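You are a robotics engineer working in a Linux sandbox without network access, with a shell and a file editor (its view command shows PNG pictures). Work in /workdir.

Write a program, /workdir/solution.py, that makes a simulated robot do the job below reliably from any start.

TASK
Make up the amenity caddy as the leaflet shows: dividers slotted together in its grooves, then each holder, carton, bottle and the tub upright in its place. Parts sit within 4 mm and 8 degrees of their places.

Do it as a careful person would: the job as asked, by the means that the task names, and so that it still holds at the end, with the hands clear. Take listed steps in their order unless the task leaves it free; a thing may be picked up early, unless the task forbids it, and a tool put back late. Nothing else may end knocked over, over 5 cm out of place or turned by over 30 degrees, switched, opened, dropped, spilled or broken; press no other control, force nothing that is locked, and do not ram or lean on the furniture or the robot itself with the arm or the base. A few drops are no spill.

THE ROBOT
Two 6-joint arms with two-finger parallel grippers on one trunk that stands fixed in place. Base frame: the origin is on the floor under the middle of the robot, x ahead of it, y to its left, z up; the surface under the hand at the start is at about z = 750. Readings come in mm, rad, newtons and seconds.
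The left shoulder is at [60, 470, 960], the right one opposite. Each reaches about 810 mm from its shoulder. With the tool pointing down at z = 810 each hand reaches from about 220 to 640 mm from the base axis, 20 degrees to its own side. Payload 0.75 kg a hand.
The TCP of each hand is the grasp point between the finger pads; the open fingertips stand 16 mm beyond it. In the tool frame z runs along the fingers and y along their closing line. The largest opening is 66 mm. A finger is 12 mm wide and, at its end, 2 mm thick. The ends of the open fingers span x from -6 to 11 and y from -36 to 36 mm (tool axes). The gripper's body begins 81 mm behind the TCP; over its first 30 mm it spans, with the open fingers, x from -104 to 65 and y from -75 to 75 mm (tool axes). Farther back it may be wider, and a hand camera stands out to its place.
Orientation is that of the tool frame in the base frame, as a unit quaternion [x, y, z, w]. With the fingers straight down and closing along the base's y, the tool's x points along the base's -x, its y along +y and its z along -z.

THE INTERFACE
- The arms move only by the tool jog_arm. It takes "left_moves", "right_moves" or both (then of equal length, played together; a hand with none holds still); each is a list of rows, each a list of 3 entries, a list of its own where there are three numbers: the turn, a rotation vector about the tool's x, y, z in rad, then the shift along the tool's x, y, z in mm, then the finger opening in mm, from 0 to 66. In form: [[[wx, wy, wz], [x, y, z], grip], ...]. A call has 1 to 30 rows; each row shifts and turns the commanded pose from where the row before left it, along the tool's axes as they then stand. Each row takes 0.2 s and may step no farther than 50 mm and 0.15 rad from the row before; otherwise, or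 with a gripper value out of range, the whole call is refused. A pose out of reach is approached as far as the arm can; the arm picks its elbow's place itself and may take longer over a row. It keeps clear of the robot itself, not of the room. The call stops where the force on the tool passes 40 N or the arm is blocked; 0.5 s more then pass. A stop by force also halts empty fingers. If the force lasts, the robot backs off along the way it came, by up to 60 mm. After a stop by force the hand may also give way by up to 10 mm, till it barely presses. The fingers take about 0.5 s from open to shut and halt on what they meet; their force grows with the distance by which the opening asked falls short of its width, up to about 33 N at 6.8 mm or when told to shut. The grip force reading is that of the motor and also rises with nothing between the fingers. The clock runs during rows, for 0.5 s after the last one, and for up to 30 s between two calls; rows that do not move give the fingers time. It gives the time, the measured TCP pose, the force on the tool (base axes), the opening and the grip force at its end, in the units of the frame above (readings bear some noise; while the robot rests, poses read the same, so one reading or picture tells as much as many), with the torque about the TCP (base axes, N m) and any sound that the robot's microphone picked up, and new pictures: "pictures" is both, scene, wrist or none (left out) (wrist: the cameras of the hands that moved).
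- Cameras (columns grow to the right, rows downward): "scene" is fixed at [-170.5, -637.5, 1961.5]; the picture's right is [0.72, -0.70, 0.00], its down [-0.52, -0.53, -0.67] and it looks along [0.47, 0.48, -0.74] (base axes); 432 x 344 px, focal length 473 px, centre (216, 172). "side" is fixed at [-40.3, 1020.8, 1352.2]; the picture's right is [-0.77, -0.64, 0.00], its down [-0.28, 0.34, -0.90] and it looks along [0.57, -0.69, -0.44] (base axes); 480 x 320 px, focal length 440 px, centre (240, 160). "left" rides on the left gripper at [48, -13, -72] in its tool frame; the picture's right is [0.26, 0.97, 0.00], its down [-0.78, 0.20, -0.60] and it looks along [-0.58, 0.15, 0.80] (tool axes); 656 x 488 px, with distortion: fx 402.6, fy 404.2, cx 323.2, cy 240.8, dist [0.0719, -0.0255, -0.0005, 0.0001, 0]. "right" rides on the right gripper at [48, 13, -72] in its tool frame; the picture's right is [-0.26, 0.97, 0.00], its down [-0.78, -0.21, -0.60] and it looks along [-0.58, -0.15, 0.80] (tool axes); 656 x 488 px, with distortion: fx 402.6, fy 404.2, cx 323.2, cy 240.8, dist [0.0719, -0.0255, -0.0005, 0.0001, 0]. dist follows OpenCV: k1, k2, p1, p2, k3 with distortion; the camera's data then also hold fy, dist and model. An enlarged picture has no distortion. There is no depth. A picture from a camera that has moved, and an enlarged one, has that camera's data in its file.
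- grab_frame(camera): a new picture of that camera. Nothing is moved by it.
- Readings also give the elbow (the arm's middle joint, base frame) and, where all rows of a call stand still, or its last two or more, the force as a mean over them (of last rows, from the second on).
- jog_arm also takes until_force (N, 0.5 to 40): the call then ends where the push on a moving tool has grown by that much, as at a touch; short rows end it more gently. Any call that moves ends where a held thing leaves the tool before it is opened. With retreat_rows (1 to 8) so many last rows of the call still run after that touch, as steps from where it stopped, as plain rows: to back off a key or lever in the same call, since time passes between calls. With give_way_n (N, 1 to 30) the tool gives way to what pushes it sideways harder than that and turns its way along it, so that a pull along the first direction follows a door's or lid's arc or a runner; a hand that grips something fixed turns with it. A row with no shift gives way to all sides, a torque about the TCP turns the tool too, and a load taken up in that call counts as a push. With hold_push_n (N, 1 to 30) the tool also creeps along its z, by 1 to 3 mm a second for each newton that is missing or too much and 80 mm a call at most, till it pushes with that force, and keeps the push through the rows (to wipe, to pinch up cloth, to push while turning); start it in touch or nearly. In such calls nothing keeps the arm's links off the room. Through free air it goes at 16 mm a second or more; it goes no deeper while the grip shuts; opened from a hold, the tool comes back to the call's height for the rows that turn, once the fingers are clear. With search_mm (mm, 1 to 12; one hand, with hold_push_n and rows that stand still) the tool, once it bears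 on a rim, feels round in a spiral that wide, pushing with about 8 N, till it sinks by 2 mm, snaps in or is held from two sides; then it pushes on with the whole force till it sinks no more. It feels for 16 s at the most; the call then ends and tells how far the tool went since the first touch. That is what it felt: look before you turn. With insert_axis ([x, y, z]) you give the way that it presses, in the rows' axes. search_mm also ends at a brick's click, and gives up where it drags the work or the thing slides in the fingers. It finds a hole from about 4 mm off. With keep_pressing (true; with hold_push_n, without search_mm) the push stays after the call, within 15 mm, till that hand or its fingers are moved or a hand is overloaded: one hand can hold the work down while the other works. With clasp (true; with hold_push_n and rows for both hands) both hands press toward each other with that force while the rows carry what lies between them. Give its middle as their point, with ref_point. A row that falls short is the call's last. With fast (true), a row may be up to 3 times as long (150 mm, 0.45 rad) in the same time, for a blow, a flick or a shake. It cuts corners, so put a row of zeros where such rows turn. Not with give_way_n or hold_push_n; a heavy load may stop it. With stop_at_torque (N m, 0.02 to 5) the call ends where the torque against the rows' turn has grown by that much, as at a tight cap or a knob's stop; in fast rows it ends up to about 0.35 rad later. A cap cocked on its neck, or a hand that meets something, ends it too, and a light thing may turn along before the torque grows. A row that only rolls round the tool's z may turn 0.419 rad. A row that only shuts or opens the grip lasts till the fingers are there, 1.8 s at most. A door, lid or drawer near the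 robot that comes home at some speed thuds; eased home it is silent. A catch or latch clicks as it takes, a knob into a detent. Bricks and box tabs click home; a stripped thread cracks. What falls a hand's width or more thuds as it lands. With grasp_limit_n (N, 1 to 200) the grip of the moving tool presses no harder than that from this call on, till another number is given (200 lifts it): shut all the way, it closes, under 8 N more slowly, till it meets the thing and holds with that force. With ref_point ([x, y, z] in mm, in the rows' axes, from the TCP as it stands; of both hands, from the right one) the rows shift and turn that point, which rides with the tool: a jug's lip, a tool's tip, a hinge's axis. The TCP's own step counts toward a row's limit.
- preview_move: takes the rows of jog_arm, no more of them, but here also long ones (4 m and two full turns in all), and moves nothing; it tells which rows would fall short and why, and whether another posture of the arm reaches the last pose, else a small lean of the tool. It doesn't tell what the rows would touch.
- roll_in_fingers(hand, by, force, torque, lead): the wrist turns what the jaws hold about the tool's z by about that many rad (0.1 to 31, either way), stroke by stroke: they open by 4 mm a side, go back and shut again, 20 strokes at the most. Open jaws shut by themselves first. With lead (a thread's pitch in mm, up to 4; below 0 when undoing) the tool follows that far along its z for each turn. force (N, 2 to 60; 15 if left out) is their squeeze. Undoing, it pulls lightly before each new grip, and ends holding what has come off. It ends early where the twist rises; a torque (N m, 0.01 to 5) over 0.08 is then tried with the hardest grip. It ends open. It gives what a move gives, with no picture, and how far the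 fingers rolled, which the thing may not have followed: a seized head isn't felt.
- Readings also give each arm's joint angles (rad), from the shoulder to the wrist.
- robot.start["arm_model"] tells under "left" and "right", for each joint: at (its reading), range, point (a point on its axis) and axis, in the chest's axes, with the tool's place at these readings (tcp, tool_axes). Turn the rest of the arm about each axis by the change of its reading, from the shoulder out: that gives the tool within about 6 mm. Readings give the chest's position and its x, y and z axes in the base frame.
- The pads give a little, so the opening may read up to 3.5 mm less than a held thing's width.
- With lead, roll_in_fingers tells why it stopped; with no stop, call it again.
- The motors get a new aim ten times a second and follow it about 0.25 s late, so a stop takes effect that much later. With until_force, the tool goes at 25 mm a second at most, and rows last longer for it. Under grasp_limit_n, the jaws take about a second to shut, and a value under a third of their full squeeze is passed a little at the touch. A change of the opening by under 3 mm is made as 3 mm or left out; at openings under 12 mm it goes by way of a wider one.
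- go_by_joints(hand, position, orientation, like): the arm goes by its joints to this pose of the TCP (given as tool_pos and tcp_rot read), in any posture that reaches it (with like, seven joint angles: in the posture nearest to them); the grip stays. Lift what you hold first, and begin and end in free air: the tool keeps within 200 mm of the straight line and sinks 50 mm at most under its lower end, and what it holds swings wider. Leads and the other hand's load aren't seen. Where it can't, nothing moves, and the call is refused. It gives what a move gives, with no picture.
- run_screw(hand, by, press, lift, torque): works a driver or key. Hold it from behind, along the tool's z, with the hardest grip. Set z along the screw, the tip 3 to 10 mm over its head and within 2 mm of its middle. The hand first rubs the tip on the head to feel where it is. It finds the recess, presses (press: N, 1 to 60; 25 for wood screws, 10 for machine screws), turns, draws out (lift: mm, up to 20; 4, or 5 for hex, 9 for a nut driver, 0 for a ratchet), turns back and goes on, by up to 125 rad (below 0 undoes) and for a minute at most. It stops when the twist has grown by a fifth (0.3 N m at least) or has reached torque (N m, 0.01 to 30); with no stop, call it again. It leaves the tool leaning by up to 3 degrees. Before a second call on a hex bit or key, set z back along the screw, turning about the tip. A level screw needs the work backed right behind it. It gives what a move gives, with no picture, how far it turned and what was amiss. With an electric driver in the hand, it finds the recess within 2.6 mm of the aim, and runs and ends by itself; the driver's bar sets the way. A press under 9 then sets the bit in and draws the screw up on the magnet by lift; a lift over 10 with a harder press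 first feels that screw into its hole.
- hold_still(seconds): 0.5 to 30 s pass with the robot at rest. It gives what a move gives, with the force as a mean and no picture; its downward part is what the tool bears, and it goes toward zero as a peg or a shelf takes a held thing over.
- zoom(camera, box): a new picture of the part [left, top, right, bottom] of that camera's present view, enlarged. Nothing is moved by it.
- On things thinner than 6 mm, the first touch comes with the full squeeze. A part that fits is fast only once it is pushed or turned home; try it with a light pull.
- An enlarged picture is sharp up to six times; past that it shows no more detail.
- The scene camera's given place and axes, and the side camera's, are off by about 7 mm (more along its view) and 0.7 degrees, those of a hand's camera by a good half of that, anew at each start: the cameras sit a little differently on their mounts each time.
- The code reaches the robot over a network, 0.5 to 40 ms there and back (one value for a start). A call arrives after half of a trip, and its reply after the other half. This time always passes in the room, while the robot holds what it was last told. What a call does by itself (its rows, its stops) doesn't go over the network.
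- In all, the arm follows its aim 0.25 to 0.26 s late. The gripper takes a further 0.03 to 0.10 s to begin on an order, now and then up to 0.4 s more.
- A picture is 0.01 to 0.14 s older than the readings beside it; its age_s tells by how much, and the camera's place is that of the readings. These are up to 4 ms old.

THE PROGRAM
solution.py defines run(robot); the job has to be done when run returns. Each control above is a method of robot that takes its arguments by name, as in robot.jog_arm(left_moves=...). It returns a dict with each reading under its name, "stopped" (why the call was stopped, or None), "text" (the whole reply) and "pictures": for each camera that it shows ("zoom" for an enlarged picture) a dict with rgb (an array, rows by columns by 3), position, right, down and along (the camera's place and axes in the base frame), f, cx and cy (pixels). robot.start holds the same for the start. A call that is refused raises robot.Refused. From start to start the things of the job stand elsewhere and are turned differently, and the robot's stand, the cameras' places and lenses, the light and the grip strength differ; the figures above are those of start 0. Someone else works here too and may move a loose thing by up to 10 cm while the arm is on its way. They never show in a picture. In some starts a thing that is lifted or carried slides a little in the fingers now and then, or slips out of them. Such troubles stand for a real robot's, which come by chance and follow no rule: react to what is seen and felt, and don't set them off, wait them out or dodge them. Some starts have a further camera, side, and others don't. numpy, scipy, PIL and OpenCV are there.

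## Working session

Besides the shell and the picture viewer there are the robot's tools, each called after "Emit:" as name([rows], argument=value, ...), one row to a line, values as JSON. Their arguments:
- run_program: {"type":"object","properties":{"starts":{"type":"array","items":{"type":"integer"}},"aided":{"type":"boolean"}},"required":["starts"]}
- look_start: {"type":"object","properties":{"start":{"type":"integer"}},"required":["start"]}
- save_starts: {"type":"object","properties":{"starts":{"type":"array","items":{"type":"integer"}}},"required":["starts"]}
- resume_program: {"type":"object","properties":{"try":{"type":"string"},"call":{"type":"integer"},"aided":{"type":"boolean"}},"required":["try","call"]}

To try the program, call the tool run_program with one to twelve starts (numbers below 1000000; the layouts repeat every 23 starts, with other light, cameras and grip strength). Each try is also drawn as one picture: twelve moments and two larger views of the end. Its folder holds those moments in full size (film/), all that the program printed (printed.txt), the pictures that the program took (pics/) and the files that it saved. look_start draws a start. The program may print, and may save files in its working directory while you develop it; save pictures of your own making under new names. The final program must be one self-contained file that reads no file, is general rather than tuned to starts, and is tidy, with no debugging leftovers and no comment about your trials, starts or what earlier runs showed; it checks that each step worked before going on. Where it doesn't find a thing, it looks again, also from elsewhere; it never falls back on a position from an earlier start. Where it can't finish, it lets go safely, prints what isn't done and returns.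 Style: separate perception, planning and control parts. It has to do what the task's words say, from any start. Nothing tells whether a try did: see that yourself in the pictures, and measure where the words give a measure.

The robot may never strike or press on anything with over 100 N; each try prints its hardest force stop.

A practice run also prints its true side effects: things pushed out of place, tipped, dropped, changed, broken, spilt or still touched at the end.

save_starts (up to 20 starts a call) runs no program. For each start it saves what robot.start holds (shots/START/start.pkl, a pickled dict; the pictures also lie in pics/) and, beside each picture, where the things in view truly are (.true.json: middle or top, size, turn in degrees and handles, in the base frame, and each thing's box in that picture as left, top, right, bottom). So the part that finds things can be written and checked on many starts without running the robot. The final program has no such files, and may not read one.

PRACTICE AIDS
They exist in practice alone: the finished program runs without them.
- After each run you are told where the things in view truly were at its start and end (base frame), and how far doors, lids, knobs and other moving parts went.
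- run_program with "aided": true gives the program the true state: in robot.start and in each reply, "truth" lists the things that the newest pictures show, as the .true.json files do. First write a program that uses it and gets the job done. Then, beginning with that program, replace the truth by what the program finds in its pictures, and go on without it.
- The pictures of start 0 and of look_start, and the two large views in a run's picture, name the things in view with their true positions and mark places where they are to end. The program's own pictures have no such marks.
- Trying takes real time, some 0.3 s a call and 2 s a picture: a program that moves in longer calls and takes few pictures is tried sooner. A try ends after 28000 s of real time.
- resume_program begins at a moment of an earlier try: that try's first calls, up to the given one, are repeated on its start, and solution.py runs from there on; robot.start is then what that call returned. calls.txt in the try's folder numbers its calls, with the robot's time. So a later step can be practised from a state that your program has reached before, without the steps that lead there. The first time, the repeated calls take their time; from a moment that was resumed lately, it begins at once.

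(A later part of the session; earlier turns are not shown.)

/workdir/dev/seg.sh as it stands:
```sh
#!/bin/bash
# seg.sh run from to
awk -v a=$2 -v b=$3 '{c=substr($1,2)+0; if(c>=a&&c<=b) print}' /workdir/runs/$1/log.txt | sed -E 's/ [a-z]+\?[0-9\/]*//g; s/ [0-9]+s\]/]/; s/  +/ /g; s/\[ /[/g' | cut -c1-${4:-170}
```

```bash
cd /workdir; for s in 118 119 121 122; do echo == $s; grep -E "DROP|search .* True|study|hand_over|FAILED|STOPPED|## (take_hold|release|put_down|lose)| grip " runs/023_start$s/log.txt | awk '/DROP/{f=1} f' | cut -c1-130; done
```

```text
== 118
[182 261s] DROP first holder [361.4 303.7 843. ]
[183 262s]  grip l 66 -> 66.0 0.0
[183 262s] ## lose first holder
[186 272s] search fiho True [243.9 215.4 775.8] 158 t90 [  0.    0.  -44.1 -44.1]
[188 275s] ## study first holder
[195 291s] ## take_hold first holder
[203 300s]  grip l 0 -> 45.9 29.7
[204 302s] ## hand_over first holder
[206 306s] ## take_hold first holder
[212 318s]  grip r 0 -> 52.1 29.9
[213 319s]  grip l 62.0 -> 62.0 0.1
[231 347s] ## release
[232 349s]  grip r 59.0 -> 59.1 0.1
[235 350s] ## take_hold tub
[244 364s]  grip r 0 -> 50.8 14.7
[247 374s] DROP tub [ 362.4 -180.5  789. ]
[248 375s]  grip r 66 -> 66.0 0.2
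[248 375s] ## lose tub
[252 387s] search tub True [ 358.3 -185.9  755.8] -0 t18 
[254 391s] ## take_hold tub
[263 405s]  grip r 0 -> 50.8 14.8
[282 429s] ## release
[283 431s]  grip r 64.0 -> 63.7 0.0
[286 433s] ## take_hold soap
[295 446s]  grip r 0 -> 51.5 10.6
[297 452s] DROP soap [ 467.5 -164.6  790.6]
[298 453s]  grip r 66 -> 65.7 0.1
[298 453s] ## lose soap
[301 462s] search soap True [ 469.3 -119.6  759.1] 92 t17 
[303 465s] ## take_hold soap
[312 479s]  grip r 0 -> 61.7 11.1
[313 480s]  grip r 66.0 -> 66.0 0.2
[313 480s] #FAILED take_hold
[316 485s] ## take_hold soap
[323 497s]  grip r 0 -> 0.0 0.1
[324 498s]  grip r 62.0 -> 61.4 0.0
[324 498s] #FAILED take_hold
[327 503s] ## lose soap
[327 503s] search soap True [ 477.8 -140.9  761.6] 89 t17 
[327 503s] ## take_hold soap
[334 514s]  grip r 0 -> 61.4 10.9
[335 516s]  grip r 62.17271786023076 -> 62.0 0.1
[335 516s] #FAILED take_hold
[338 521s] ## take_hold soap
[345 535s]  grip r 0 -> 0.0 9.6
[346 536s]  grip r 66.0 -> 66.0 0.1
[346 536s] #FAILED take_hold
[349 541s] ## take_hold soap
[351 544s] #FAILED take_hold
[354 549s] ## lose soap
[354 549s] search soap True [ 484.1 -149.1  760.4] 90 t18 
[354 549s] ## take_hold soap
[362 563s]  grip r 0 -> 0.0 17.1
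[363 564s]  grip r 66.0 -> 65.7 0.1
[363 564s] #FAILED take_hold
[366 569s] ## lose caddy
[368 577s] ## lose dental kit
[370 583s] search caddy True [298.2   1.8 749.8] 93 t0 [   0.  -639.7    0.     0. ]
[373 595s] ## lose soap
[378 608s] search deki True [ 413.6 -355.9  755. ] 90 t0 
[380 612s] search soap True [ 490.6 -170.8  753.2] 87 t23 [0. 0. 0. 0.]
[380 612s] ## study soap
[382 616s] ## lose soap
[384 623s] search soap True [ 485.9 -142.2  755.9] 92 t16 
[388 630s] ## lose soap
[390 635s] search soap True [ 481.7 -145.7  765.6] 88 t18 [0. 0. 0. 0.]
[396 644s] ## lose soap
[396 644s] search soap True [ 476.9 -148.6  771.9] 91 t18 
[396 644s] ## take_hold soap
[398 648s] #FAILED take_hold
== 119
[223 322s] DROP first holder [444.6 311.6 821.6]
[224 323s]  grip l 66 -> 65.5 0.1
[224 323s] ## lose first holder
[227 334s] search fiho True [455.7 304.6 757.2] 144 t14 
[229 337s] ## take_hold first holder
[237 347s]  grip l 0 -> 52.7 32.4
[257 372s] ## release
[258 373s]  grip l 59.37893030506666 -> 59.8 0.2
[261 375s] ## take_hold tub
[271 391s]  grip r 0 -> 50.9 13.8
[290 419s] ## release
[291 421s]  grip r 64.0 -> 63.9 0.1
[294 422s] ## take_hold soap
[301 431s]  grip r 0 -> 31.7 10.1
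[320 460s] ## release
[321 462s]  grip r 38.0 -> 37.6 0.1
[324 463s] ## take_hold shampoo
[332 475s]  grip r 0 -> 29.9 19.9
[334 482s] DROP shampoo [417.7  11.5 825.3]
[335 483s]  grip r 66 -> 65.9 0.0
[335 483s] ## lose shampoo
[338 490s] search shamp True [444.2  -9.3 762.7] -74 t90 [  0.    0.  -89.5 -89.5]
[341 499s] ## study shampoo
[349 514s] ## study shampoo
[357 529s] ## study shampoo
[365 543s] ## study shampoo
[373 556s] ## study shampoo
[381 571s] ## study shampoo
[389 586s] ## study shampoo
== 121
[176 240s] DROP first holder [401.  291.4 843.7]
[177 241s]  grip l 66 -> 65.5 0.0
[177 241s] ## lose first holder
[180 253s] search fiho True [418.9 277.4 759.9] 172 t15 
[182 256s] ## take_hold first holder
[190 266s]  grip l 0 -> 52.6 33.3
[209 290s] ## release
[210 291s]  grip l 59.0 -> 58.5 0.1
[213 292s] ## take_hold tub
[221 304s]  grip r 0 -> 50.7 16.2
[224 313s] DROP tub [ 501.7 -126.4  790.1]
[225 314s]  grip r 66 -> 65.8 0.0
[225 314s] ## lose tub
[235 339s] search tub True [517.4 -98.9 751.7] 12 t42 [ 0.   0.  -2.9 -2.9]
[237 343s] ## lose tub
[256 392s] search tub True [518.6 -51.4 759. ] -9 t34 [  0.    0.  -42.5 -42.5]
[259 399s] ## lose tub
== 122
[200 275s] DROP first holder [445.  350.5 813.8]
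[201 276s]  grip l 66 -> 65.6 0.1
[201 276s] ## lose first holder
[204 287s] search fiho True [457.7 353.5 780.2] 159 t89 [  0.    0.  -55.5 -55.5]
[206 290s] ## study first holder
[213 306s] ## take_hold first holder
[222 317s]  grip l 0 -> 47.1 33.1
[223 319s] ## hand_over first holder
[233 341s] ## lose first holder
[234 342s]  grip l 62.0 -> 62.0 0.1
[236 347s] search fiho True [457.2 358.4 780.5] 157 t90 [  0.    0.  -32.2 -32.2]
[238 350s] ## study first holder
[245 366s] ## take_hold first holder
[252 375s]  grip l 0 -> 46.2 33.1
[253 376s] ## hand_over first holder
[255 383s] ## take_hold first holder
[263 393s]  grip r 0 -> 52.1 33.3
[264 394s]  grip l 62.0 -> 62.3 0.1
[285 426s] ## release
[286 428s]  grip r 59.0 -> 59.2 0.1
[289 430s] ## take_hold tub
[298 443s]  grip r 0 -> 50.8 16.0
[300 448s] DROP tub [ 502.2 -111.6  788.9]
[301 449s]  grip r 66 -> 65.8 0.1
[301 449s] ## lose tub
[310 470s] search tub True [509.2 -81.3 751.6] 12 t39 [ 0.   0.  -4.4 -4.4]
[312 475s] ## lose tub
```

```bash
cd /workdir && python3 dev/rep.py 023_start118 301r 303r 305r 380r 023_start121 229r 237r && cp tmp/a.jpg tmp/b.jpg; dev/seg.sh 023_start119 335 358 170 | grep -v TEXT; dev/seg.sh 023_start122 223 236 170 | grep -v TEXT
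```

```text
[335] grip r 66 -> 65.9 0.0
[335] ## lose shampoo
[335] ## fetch shampoo
[335] ## find ['shampoo'] [417.5 11.4]
[335] ## inspect [417.5 11.4] 500 ['shampoo']
[336] mv r [330. -330. 980.] miss [-1. -0.4 2.7] [0.7 -0.6 -0.2] F [0.6 -1.2 -0.9] 
[337] mv l [135.8 31.4 1082.5] miss [-1.5 1.2 0.9] [0.4 -0.3 -0.3] F [1.2 5.6 -5.2] 
[338] look l caddy+89/234 totr+81/162~11 lodi+91/72~2 fishdi+91/37 seshdi+95/41 fiho+97/94 tub+84/56 shca+97/84 soap+97/46 condi+90/53
[338] search shamp True [444.2 -9.3 762.7] -74 t90 [0. 0. -89.5 -89.5]
[338] ## inspect [444.2 -9.3] 450 ['shampoo']
[339] mv l [330. 330. 980.] miss [0.3 -0.7 2.3] [-0.5 -0.1 -0.3] F [3. -0.7 -0.4] 
[340] mv r [204.5 -69.3 1047.2] miss [0.5 -2.8 1.9] [-0.2 -0.5 -0.3] F [-0.4 -3.9 -3.1] 
[341] look r totr+88/121~7 fiho+96/91 tub+80/72 deki+96/71 shca+99/78 shamp+93/60~2 condi+84/55 lotio+97/26
[341] ## study shampoo
[341] ## inspect [440.2 -8.8] 300 ['right']
[342] mv r [413.3 -117.2 962.6] miss [-0.2 -1.9 2.4] [0.1 -0.2 -0.3] F [-4.9 -4.9 -2.7] 
[343] look r caddy+79/130~10 lodi+100/23 fiho+93/26 shamp+80/49 condi+78/53 lotio+95/35
[343] ## inspect [441.7 -8.7] 300 ['right']
[344] mv r [301.4 6.1 941. ] miss [0.6 -1. 1.1] [-0.1 -0.5 -0. ] F [-1.2 1.9 0.9] 
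[345] look r totr+84/67~6 deki+89/57 shca+95/83 shamp+91/60 condi+90/62 lotio+91/44
[345] ## inspect [441.9 -8.5] 300 ['right']
[346] mv r [330.8 -20.2 962.6] miss [0.5 -1.9 -2.1] [-0.3 -0.3 -0.1] F [-2.9 -5.1 -3.8] 
[347] look r totr+93/55 shca+98/93~4 shamp+91/61 condi+91/64
[347] ## inspect [441.9 -8.6] 410
[348] mv r [223.7 -23.9 1018.9] miss [2.6 -1.3 -1.6] [-0.1 -0.8 -0.3] F [0.7 5.6 0.6] 
[349] look r totr+87/97~8 tub+80/61 deki+96/93 shca+95/86 shamp+95/59 condi+89/63 lotio+93/42
[349] ## study shampoo
[349] ## inspect [441.9 -8.5] 300 ['right']
[350] mv r [414.9 -116.9 962.6] miss [-1.2 -2.5 1. ] [0.1 -0.1 -0.2] F [-3.7 -3.6 -1.9] 
[351] look r caddy+80/141 lodi+94/21 fiho+90/27~10 shamp+76/51 condi+73/62 lotio+87/35~2
[351] ## inspect [441.9 -8.6] 300 ['right']
[352] mv r [301.6 6.3 941. ] miss [1.8 -1.4 2.2] [-0.1 -0.5 -0. ] F [-1. -1.4 -1.2] 
[353] look r totr+83/77~5 deki+86/57 shca+97/83 shamp+92/60 condi+91/62 lotio+98/43
[353] ## inspect [442. -8.4] 300 ['right']
[354] mv r [331. -20.1 962.6] miss [-0.2 -1.7 -3.7] [-0.3 -0.4 -0.4] F [-1.1 -0.8 -3.4] 
[355] look r totr+87/55 shca+97/71~2 shamp+91/59 condi+89/64
[355] ## inspect [442.1 -8.4] 410
[356] mv r [270.4 -42.5 1052.5] miss [-0.4 -0.1 -2.6] [-0.3 -0.4 -0.5] F [3.3 7. 2.4] 
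[357] look r totr+96/128 fiho+94/95 deki+97/93 shca+100/82 shamp+95/63 condi+91/66 shge+97/20
[357] ## study shampoo
[357] ## inspect [442. -8.4] 300 ['right']
[358] mv r [415. -116.8 962.6] miss [0.6 -1.9 2.1] [0.2 -0.3 -0.5] F [-2.4 -2.4 -1.4] 
[223] mv l [487.1 366.7 830.6] miss [-0.5 -0.1 -1. ] [-0.1 0. -0. ] F [1.3 0.3 -6.6] 
[223] ## hand_over first holder
[224] mv l [313.2 -16.4 962.2] miss [-0.4 1.3 0.4] [0.3 -0.5 0.3] F [-0.7 1.7 -2.4] 
[225] look l fiho+56/57 totr+81/15~3 seshdi+83/26~10
[226] mv r [328.4 -328.3 1042.9] miss [-1. 0. 3.2] [0.5 -0. 0.4] F [-0.2 -0.3 -4.8] 
[227] look l fiho+56/57 totr+84/15~2 seshdi+90/42~4
[228] mv r [327.9 -328.3 1106.2] miss [-2. 0. -0.5] [0.1 0.4 0. ] F [-6.4 -3.3 -6.2] 
[229] look l fiho+56/56 totr+82/15 seshdi+98/39
[230] mv r [325.9 -328.3 1165.7] miss [1. 0.2 -0.8] [0.2 0.3 -0.1] F [-6.8 -4.4 -8.2] 
[231] mv r [330. -330. 980.] miss [-0.2 1.1 3.3] [0.3 -0.3 0.1] F [1.2 -0.5 0.5] 
[232] mv l [486.6 366.6 829.6] miss [-0.9 -1.4 -2.9] [-0.5 0.3 0.2] F [-0.7 -0.3 1.6] 
[233] mv l [486.6 366.6 807.6] miss [-0. -0.4 0.6] [0.1 -0. -0.3] F [-2. -0.7 2.1] C
[233] ## lose first holder
[234] grip l 62.0 -> 62.0 0.1
[234] ## find ['first holder'] [454.9 353.1]
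[234] ## inspect [454.9 353.1] 500 ['first holder']
[235] mv l [234.4 299.4 1126.1] miss [-3.6 6.6 5.5] [-0.7 -1.6 0.6] F [1.9 -1. 1. ] 
[236] look l fitr+99/215~11 seho+83/136
[236] search fiho True [457.2 358.4 780.5] 157 t90 [0. 0. -32.2 -32.2]
[236] ## inspect [457.2 358.4] 450 ['first holder']
```

View /workdir/tmp/b.jpg

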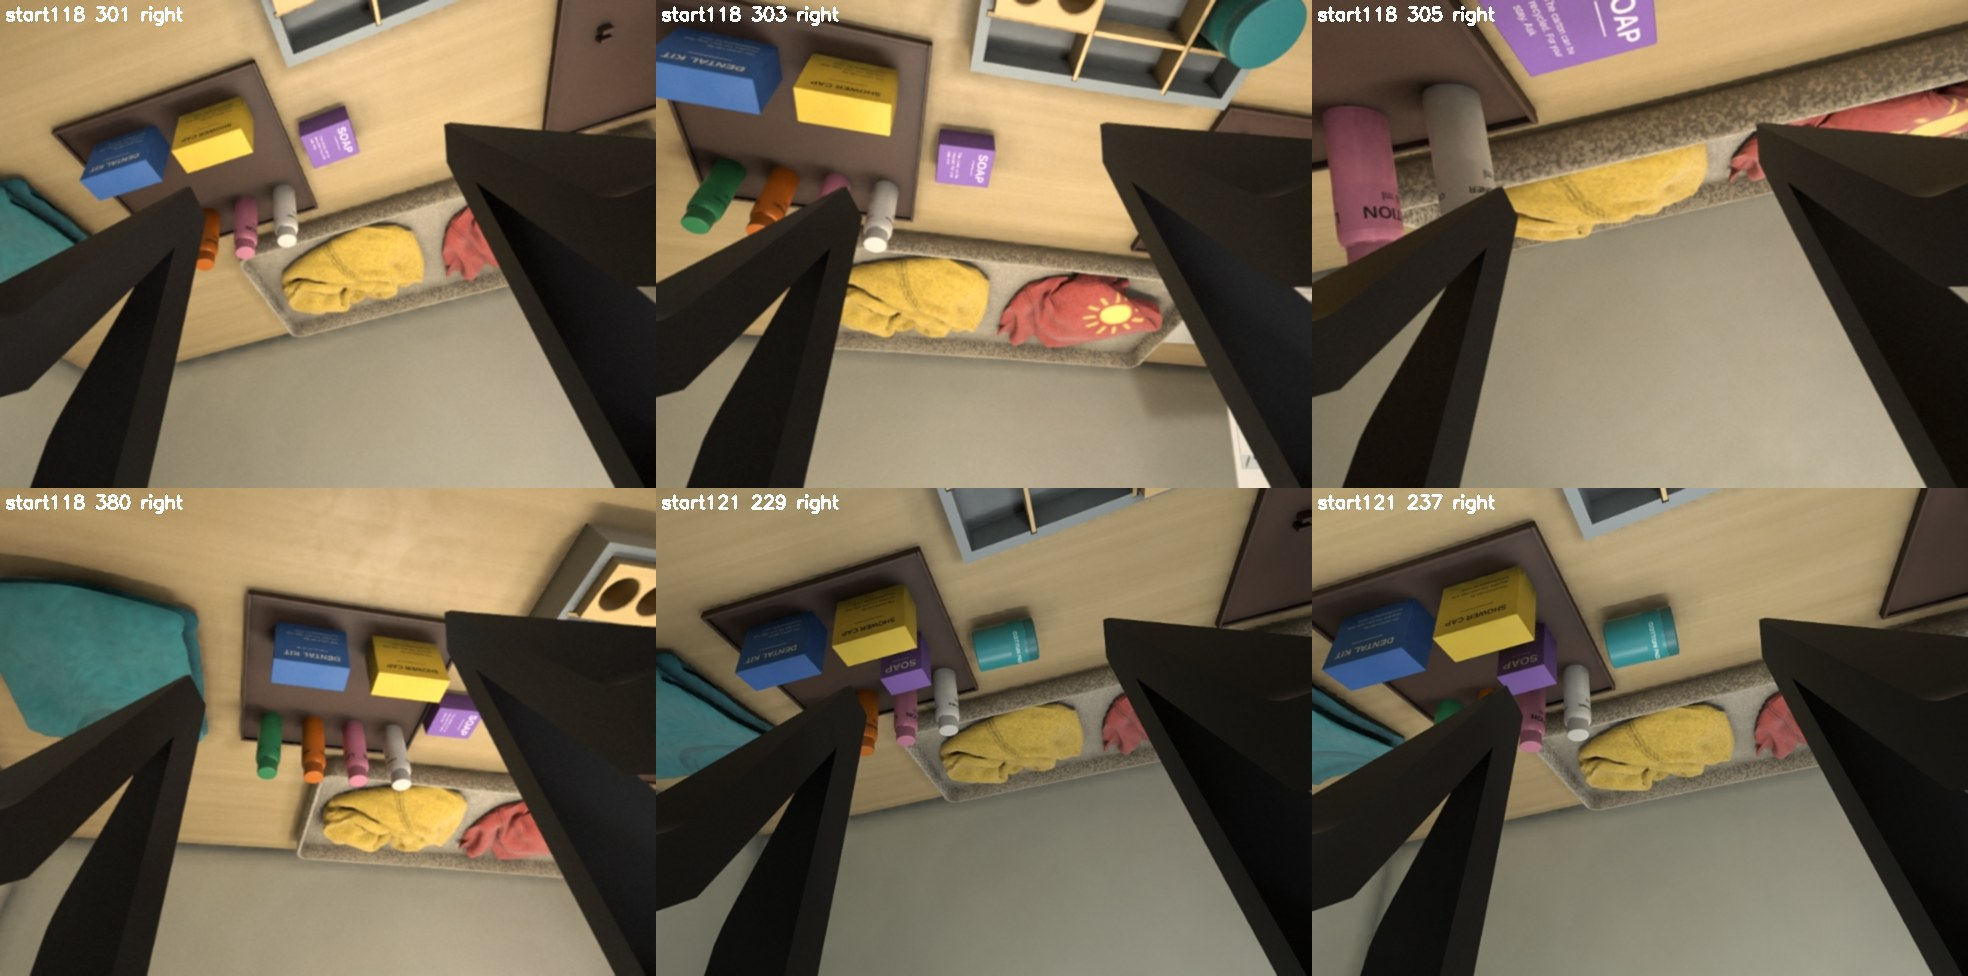

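```bash
cd /workdir && wc -l src/*.py && cat build.sh && cat src/a_head.py src/b_models.py
```

```text
   157 src/a_head.py
   233 src/b_models.py
   365 src/c_vision.py
   283 src/d_belief.py
   431 src/e_planning.py
   194 src/f_control.py
   467 src/g_job.py
  2130 total
#!/bin/bash
# no args: only dev/sol.py ; "final": solution.py = sol ; files: solution.py = sol + files
cd /workdir; cat src/[a-z]_*.py > dev/sol.py
if [ "$1" = final ]; then cp dev/sol.py solution.py; elif [ -n "$1" ]; then cat dev/sol.py "$@" > solution.py; fi
"""Make up the amenity caddy as its leaflet shows.

The caddy is drawn to where both arms reach it, filled in the leaflet's order and slid back.
One hand carries each part while the other hand's camera watches it go in.

Parts of this file: geometry, models, perception, planning, control, job.
Units are mm, rad and s. A pose is a 4 x 4 matrix; a twist is a small turn about a
thing's origin followed by a shift, both along the base's axes.
"""
import contextlib
import functools
import itertools
from collections import Counter, namedtuple

import cv2
import numpy as np
from scipy.linalg import block_diag
from scipy.ndimage import gaussian_filter1d, maximum_filter1d
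from scipy.spatial import ConvexHull
from scipy.spatial.transform import Rotation


# ======================================================================================
# Geometry
# ======================================================================================

X, Y, Z = np.eye(3)
DEG = np.pi / 180


def unit(v):
    return v / np.maximum(np.linalg.norm(v, axis=-1, keepdims=True), 1e-12)


def skew(v):
    return np.array([[0, -v[2], v[1]], [v[2], 0, -v[0]], [-v[1], v[0], 0]], float)


def spin(turn):
    """Rotation matrix of a rotation vector."""
    return cv2.Rodrigues(np.asarray(turn, float))[0]


def turn_of(rotation):
    return Rotation.from_matrix(rotation).as_rotvec()


def frame(rotation=np.eye(3), place=(0, 0, 0)):
    pose = np.eye(4)
    pose[:3, :3], pose[:3, 3] = rotation, place
    return pose


def upright(place, yaw=0.0):
    return frame(spin(Z * yaw), place)


def inverse(pose):
    return frame(pose[:3, :3].T, -pose[:3, :3].T @ pose[:3, 3])


def carry(pose, points):
    """Points of a thing's own frame in the frame that its pose is given in."""
    return np.asarray(points, float) @ pose[:3, :3].T + pose[:3, 3]


def shifted(pose, shift):
    return frame(pose[:3, :3], pose[:3, 3] + shift)


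def nudged(pose, twist):
    return frame(spin(twist[:3]) @ pose[:3, :3], pose[:3, 3] + twist[3:])


def twist_between(start, end):
    return np.r_[turn_of(end[:3, :3] @ start[:3, :3].T), end[:3, 3] - start[:3, 3]]


def lever(offset):
    """Turns a twist about one point into the same motion about a point offset from it."""
    matrix = np.eye(6)
    matrix[3:, :3] = -skew(offset)
    return matrix


def yaw_of(pose):
    return np.arctan2(pose[1, 0], pose[0, 0])


def wrapped(angle, period=2 * np.pi):
    return (angle + period / 2) % period - period / 2


def squared(pose):
    """An upright pose turned to lie along the base's axes."""
    return upright(pose[:3, 3], yaw_of(pose) - wrapped(yaw_of(pose), np.pi / 2))


def spread(turn, shift):
    """Covariance of a twist from its standard deviations (numbers or triples)."""
    return np.diag(np.r_[np.broadcast_to(turn, 3), np.broadcast_to(shift, 3)].astype(float) ** 2)


def in_axes(pose, covariance):
    """A covariance that is given in a pose's own axes, in the axes of its parent."""
    axes = np.kron(np.eye(2), pose[:3, :3])
    return axes @ covariance @ axes.T


class Solid:
    """A convex piece of a thing; it may have a paint of its own."""

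    def __init__(self, corners, paint=None):
        self.corners = np.array(corners, float)
        planes = np.unique(ConvexHull(self.corners).equations.round(7), axis=0)
        self.normals, self.offsets = planes[:, :3], planes[:, 3]
        self.paint = paint

    def distance(self, points):
        """About how far the points lie outside; below zero inside."""
        return (points @ self.normals.T + self.offsets).max(-1)

    def hit(self, eye, rays, grown=0.0):
        """How far along each ray the solid begins (inf for a miss), and at which face."""
        slope = rays @ self.normals.T
        slope[np.abs(slope) < 1e-9] = 1e-9
        reach = (grown - self.offsets - self.normals @ eye) / slope
        entries = np.where(slope < 0, reach, -np.inf)
        enter, leave = entries.max(1), np.where(slope > 0, reach, np.inf).min(1)
        return np.where((enter < leave) & (leave > 0), enter, np.inf), entries.argmax(1)


def block(xs, ys, zs, paint=None):
    return Solid(list(itertools.product(xs, ys, zs)), paint)


def circle(radius, z, x=0.0, count=24):
    angles = np.arange(count) * 2 * np.pi / count
    return np.c_[x + radius * np.cos(angles), radius * np.sin(angles), np.full(count, z)]


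def drum(radius, bottom, top, x=0.0, paint=None):
    return Solid(np.r_[circle(radius, bottom, x), circle(radius, top, x)], paint)


def rectangle(length, width, z):
    return np.array([[-length, -width, 2 * z], [length, -width, 2 * z],
                     [length, width, 2 * z], [-length, width, 2 * z]]) / 2


def loop_lines(polygon):
    return list(zip(polygon, np.roll(polygon, -1, axis=0)))


def prism_lines(polygon, depth):
    polygon = np.array(polygon, float)
    return loop_lines(polygon) + loop_lines(polygon + depth) + list(zip(polygon, polygon + depth))


# ======================================================================================
# Models: the things, the leaflet's plan and the robot
# ======================================================================================

TABLE, PLATFORM_EDGE, PLATFORM_TOP = 750.0, 170.0, 833.0
TRAY_FLOOR = 5.0
CADDY_SIZE, CADDY_WALL, CADDY_FLOOR = (252.0, 116.0, 44.0), 10.0, 10.0
GROOVE_WIDTH, GROOVE_DEPTH = 5.0, 4.0
LONG_GROOVE, SHORT_GROOVES = -9.5, (-29.5, 58.5)
BORES, BORE_RADIUS, BORE_FLOOR = (-19.5, 19.5), 16.25, 6.0


class Shape:
    """How a thing looks. Its origin is the middle of its foot, x its length and z its height.

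    lines are straight edges, rings are (radius, z, x) and flanks are (radius, bottom, top) of
    round sides. period is the yaw after which it looks the same, 0 for a round thing. give is
    how far its sides may be dented in a grip.
    """

    def __init__(self, size, solids, lines=(), rings=(), flanks=(), period=np.pi, give=0.0):
        self.size, self.give = np.array(size, float), give
        self.solids, self.rings, self.flanks, self.period = solids, rings, flanks, period
        self.lines = np.array(lines, float).reshape(-1, 2, 3)
        self.corners = np.concatenate([solid.corners for solid in solids])
        self.hull, self.foot = Solid(self.corners), self.corners[self.corners[:, 2] < 0.1]
        self.centre, self.extent = (self.corners.min(0) + self.corners.max(0)) / 2, np.ptp(self.corners, axis=0) / 2
        self.radius = np.linalg.norm(self.corners - self.centre, axis=1).max()

    def distance(self, points):
        return np.min([solid.distance(points) for solid in self.solids], axis=0)

    def turned(self, turn):
        """The pose after a turn about its middle."""
        return frame(spin(turn), self.centre - spin(turn) @ self.centre)


def box_shape(length, width, height, give=0.0):
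    solid = block((-length / 2, length / 2), (-width / 2, width / 2), (0, height))
    return Shape((length, width, height), [solid], prism_lines(rectangle(length, width, 0), Z * height), give=give)


def ways_to_lie(shape):
    """For each side that a thing may fall on: the box that it then fills, and its pose in that box's frame."""
    for axis in (X, Y) if shape.period else (Y,):
        size = np.abs(spin(axis * np.pi / 2) @ shape.size)
        if size[2] < 2 * size[:2].min():
            yield box_shape(*size), shifted(shape.turned(axis * np.pi / 2), Z * size[2] / 2 - shape.centre)


def basin_solids(length, width, height, wall, floor, floor_paint=None):
    x, y = length / 2, width / 2
    return ([block((-x, x), (-y, y), (0, floor), floor_paint)]
            + [block((-x, x), (s * y, s * (y - wall)), (0, height)) for s in (-1, 1)]
            + [block((s * x, s * (x - wall)), (-y, y), (0, height)) for s in (-1, 1)])


def notched(start, end, places, width, depth):
    """The corners along a side from start to (not with) end, with notches at these distances."""
    start, along = np.array(start, float), unit(np.subtract(end, start))
    corners = [start]
    for place in sorted(places):
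        first, last = start + along * (place - width / 2), start + along * (place + width / 2)
        corners += [first, first + depth, last + depth, last]
    return corners


def caddy_shape():
    length, width, height = CADDY_SIZE
    inner = rectangle(length - 2 * CADDY_WALL, width - 2 * CADDY_WALL, CADDY_FLOOR)
    x, y = inner[2, :2]
    sides = [([x + g for g in SHORT_GROOVES], -Y), ([y + LONG_GROOVE], X),
             ([x - g for g in SHORT_GROOVES], Y), ([y - LONG_GROOVE], -X)]
    cavity = [corner for (start, end), (places, way) in zip(loop_lines(inner), sides)
              for corner in notched(start, end, places, GROOVE_WIDTH, way * GROOVE_DEPTH)]
    lines = prism_lines(rectangle(length, width, 0), Z * height) + prism_lines(cavity, Z * (height - CADDY_FLOOR))
    solids, tall = basin_solids(*CADDY_SIZE, CADDY_WALL, CADDY_FLOOR, 'floor'), (CADDY_FLOOR, height + 0.02)
    wide, deep = np.array([-0.5, 0.5]) * GROOVE_WIDTH, np.array([-0.02, GROOVE_DEPTH])
    for side in (-1, 1):
        solids.append(block(side * (x + deep), LONG_GROOVE + wide, tall, 'groove'))
        solids += [block(place + wide, side * (y + deep), tall, 'groove') for place in SHORT_GROOVES]
    solids.append(block((-47, 47), (-width / 2 - 0.02, -width / 2), (12, 32), 'label'))
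    lines += loop_lines(np.array([(u, -width / 2, z) for u, z in ((-47, 12), (47, 12), (47, 32), (-47, 32))]))
    return Shape(CADDY_SIZE, solids, lines, period=2 * np.pi)


def tray_shape(length, width):
    lines = prism_lines(rectangle(length, width, 0), Z * 11)
    return Shape((length, width, 11), basin_solids(length, width, 11, 4, TRAY_FLOOR), lines)


def divider_shape(length, top_slots=(), foot_slots=()):
    x, height = length / 2, 34.0
    face = (notched((-x, -2, 0), (x, -2, 0), [x + s for s in foot_slots], GROOVE_WIDTH, Z * 17) + [(x, -2, 0)]
            + notched((x, -2, height), (-x, -2, height), [x - s for s in top_slots], GROOVE_WIDTH, -Z * 17)
            + [(-x, -2, height)])
    cuts = [-x] + [s + side * GROOVE_WIDTH / 2 for s in (*top_slots, *foot_slots) for side in (-1, 1)] + [x]
    solids = [block(xs, (-2, 2), (0, height)) for xs in zip(cuts[::2], cuts[1::2])]
    solids.append(block((-x, x), (-2, 2), (0, 17) if top_slots else (17, height)))
    return Shape((length, 4, height), solids, prism_lines(face, Y * 4), period=2 * np.pi)


def holder_shape():
    shape = box_shape(81, 53, 48)
    shape.solids += [drum(BORE_RADIUS, 47.9, 48.02, x, 'bore') for x in BORES]
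    shape.rings = [(BORE_RADIUS, 48.03, x) for x in BORES]
    return shape


def bottle_shape():
    body = Solid(np.r_[circle(15.5, 0), circle(15.5, 73), circle(12.5, 77)])
    return Shape((31, 31, 95), [body, drum(12.5, 77, 95)], rings=[(15.5, 0, 0), (15.5, 73, 0), (12.5, 95, 0)],
                 flanks=[(15.5, 3, 71), (12.5, 79, 94)], period=0, give=0.3)


def tub_shape():
    body = Solid(np.r_[circle(25.4, 0), circle(25.9, 1.5), circle(25.9, 72.5), circle(25.5, 73.6)], 'gloss')
    return Shape((52, 52, 74), [body, drum(25.95, 42, 58.5)], flanks=[(25.95, 2, 72)], period=0, give=0.6,
                 rings=[(25.6, 0.5, 0), (25.95, 42, 0), (25.95, 58.5, 0), (25.5, 73.6, 0)])


CADDY, HOLDER, BOTTLE, TUB = caddy_shape(), holder_shape(), bottle_shape(), tub_shape()
LONG_DIVIDER = divider_shape(239, top_slots=SHORT_GROOVES)
SHORT_DIVIDER = divider_shape(103, foot_slots=[LONG_GROOVE])
LARGE_CARTON, SMALL_CARTON = box_shape(80, 32, 68, give=0.3), box_shape(52, 32, 62, give=0.3)

# name: (shape, paint)
THINGS = {
    'caddy': (CADDY, 'grey'),
    'fittings tray': (tray_shape(280, 230), 'brown'),
    'toiletries tray': (tray_shape(250, 230), 'brown'),
    'long divider': (LONG_DIVIDER, 'wood'),
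    'first short divider': (SHORT_DIVIDER, 'wood'),
    'second short divider': (SHORT_DIVIDER, 'wood'),
    'first holder': (HOLDER, 'wood'),
    'second holder': (HOLDER, 'wood'),
    'tub': (TUB, 'teal'),
    'dental kit': (LARGE_CARTON, 'blue'),
    'shower cap': (LARGE_CARTON, 'yellow'),
    'soap': (SMALL_CARTON, 'purple'),
    'shampoo': (BOTTLE, 'orange'),
    'conditioner': (BOTTLE, 'white'),
    'shower gel': (BOTTLE, 'green'),
    'lotion': (BOTTLE, 'pink'),
}
TRAYS = ['fittings tray', 'toiletries tray']
PARTS = [name for name in THINGS if name not in ['caddy'] + TRAYS]
DIVIDERS = [name for name in PARTS if name.endswith('divider')]
# Only the parts whose outline tells their top from their foot can be set upright again after a fall.
RIGHTABLE = DIVIDERS + [name for name in PARTS if THINGS[name][0] in (HOLDER, BOTTLE)]
TRAY_OF = {name: TRAYS[THINGS[name][1] != 'wood'] for name in PARTS}
TRAY_GROUND, SPECK = box_shape(300, 300, TRAY_FLOOR), box_shape(0.1, 0.1, 0.1)

# A shape at a pose. One that is grown by some mm is only known roughly: it hides things but has no edges to match.
Body = namedtuple('Body', 'shape paint pose grown')
PLATFORM = Body(box_shape(500, 1400, PLATFORM_TOP - TABLE), 'black', upright((PLATFORM_EDGE - 250, 0, TABLE)), 6)

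HANDS, SIDES = ('left', 'right'), {'left': 1, 'right': -1}
SHOULDERS = {'left': np.array([60.0, 470.0, 960.0]), 'right': np.array([60.0, -470.0, 960.0])}
UPPER_ARM, FOREARM, HAND_LENGTH, ELBOW_KINK = 305.94, 300.0, 199.7, 0.1974
HALF_BREADTH, WIDEST = 595.0, 66.0
FINGERTIP, PAD = np.array([3.1, 0.0, 16.0]), np.array([3.1, 0.0, 9.0])
CAMERA_PLACES = {'left': np.array([48.0, -13.0, -72.0]), 'right': np.array([48.0, 13.0, -72.0])}


def other_hand(hand):
    return HANDS[hand == 'left']


def finger_corners(side, opening, sections):
    """Sections of a finger are rows of z, x from, x to, inner y and outer y, with y from the pad's face."""
    return np.array([(x, side * (opening / 2 + y), z) for z, x0, x1, y0, y1 in sections
                     for x in (x0, x1) for y in (y0, y1)])


@functools.lru_cache(None)
def fingertips_shape(opening):
    """The outline of the fingers' ends as the hand's own camera sees it, in the tool frame."""
    fingers = [finger_corners(side, opening, [(16, -2, 8.25, 0.1, 0.3), (-4, -8.8, 12.45, 1.9, 8.7)])
               for side in (-1, 1)]
    lines = [(corners[i], 0.2 * corners[i] + 0.8 * corners[j]) for corners in fingers
             for i, j in ((0, 4), (3, 7), (0, 2), (2, 0))]
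    return Shape((0, 0, 0), [Solid(corners) for corners in fingers], lines)


@functools.lru_cache(None)
def gripper_shape(opening):
    """The gripper in its tool frame: fingers, rail, camera mounts and wrist."""
    sections = [(16, -2, 8.3, 0, 2), (-34, -21, 22, 4, 24.5), (-48, -28, 26, 4, 26), (-76, -20, 20, 6, 28)]
    solids = [Solid(finger_corners(side, opening, sections)) for side in (-1, 1)]
    solids += [block((-28, 28), (-76, 76), (-112, -76)), block((28, 66), (-24, 24), (-102, -78)),
               block((-106, -28), (-26, 26), (-150, -84)), block((-36, 36), (-36, 36), (-225, -112))]
    lines = [pair for solid in solids for pair in itertools.combinations(solid.corners, 2)]
    return Shape((170, 152, 0), solids, lines)


def arm_links(hand, joints):
    """The elbow, the wrist and the tool's pose at these joint angles."""
    waist, shoulder, elbow, forearm, wrist, roll = joints
    plane = spin(Z * waist)
    lower = plane @ spin(Y * (shoulder + elbow))
    rotation = lower @ spin(Z * forearm) @ spin(Y * wrist) @ spin(Z * roll)
    elbow_place = SHOULDERS[hand] + (plane @ spin(Y * (shoulder + ELBOW_KINK)))[:, 2] * UPPER_ARM
    wrist_place = elbow_place + lower[:, 2] * FOREARM
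    return elbow_place, wrist_place, frame(rotation, wrist_place + rotation[:, 2] * HAND_LENGTH)


def tool_at(hand, joints):
    return arm_links(hand, joints)[2]


def stretch(hand, tool):
    """From the shoulder to the wrist."""
    return tool[:3, 3] - tool[:3, 2] * HAND_LENGTH - SHOULDERS[hand]


def joints_for(hand, tool):
    """Joint angles for a tool pose, elbow up; for a pose too far off, those of the stretched arm."""
    wrist = stretch(hand, tool)
    span = min(np.linalg.norm(wrist), UPPER_ARM + FOREARM - 0.5)
    waist, slope = np.arctan2(wrist[1], wrist[0]), np.arctan2(np.hypot(*wrist[:2]), wrist[2])
    upper = slope - np.arccos(min((UPPER_ARM ** 2 + span ** 2 - FOREARM ** 2) / (2 * UPPER_ARM * span), 1))
    lower = slope + np.arccos(min((FOREARM ** 2 + span ** 2 - UPPER_ARM ** 2) / (2 * FOREARM * span), 1))
    turn = (spin(Z * waist) @ spin(Y * lower)).T @ tool[:3, :3]
    return np.array([waist, upper - ELBOW_KINK, lower - upper + ELBOW_KINK, np.arctan2(turn[1, 2], turn[0, 2]),
                     np.arccos(np.clip(turn[2, 2], -1, 1)), np.arctan2(turn[2, 1], -turn[2, 0])])


def tool_rotation(heading, lean=0.0, bank=0.0):
    """Fingers down with the camera looking along the heading, then leaning that way, then banked sideways."""
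    return spin(Z * heading) @ spin(-Y * lean) @ spin(X * bank) @ np.diag([-1.0, 1.0, -1.0])
```

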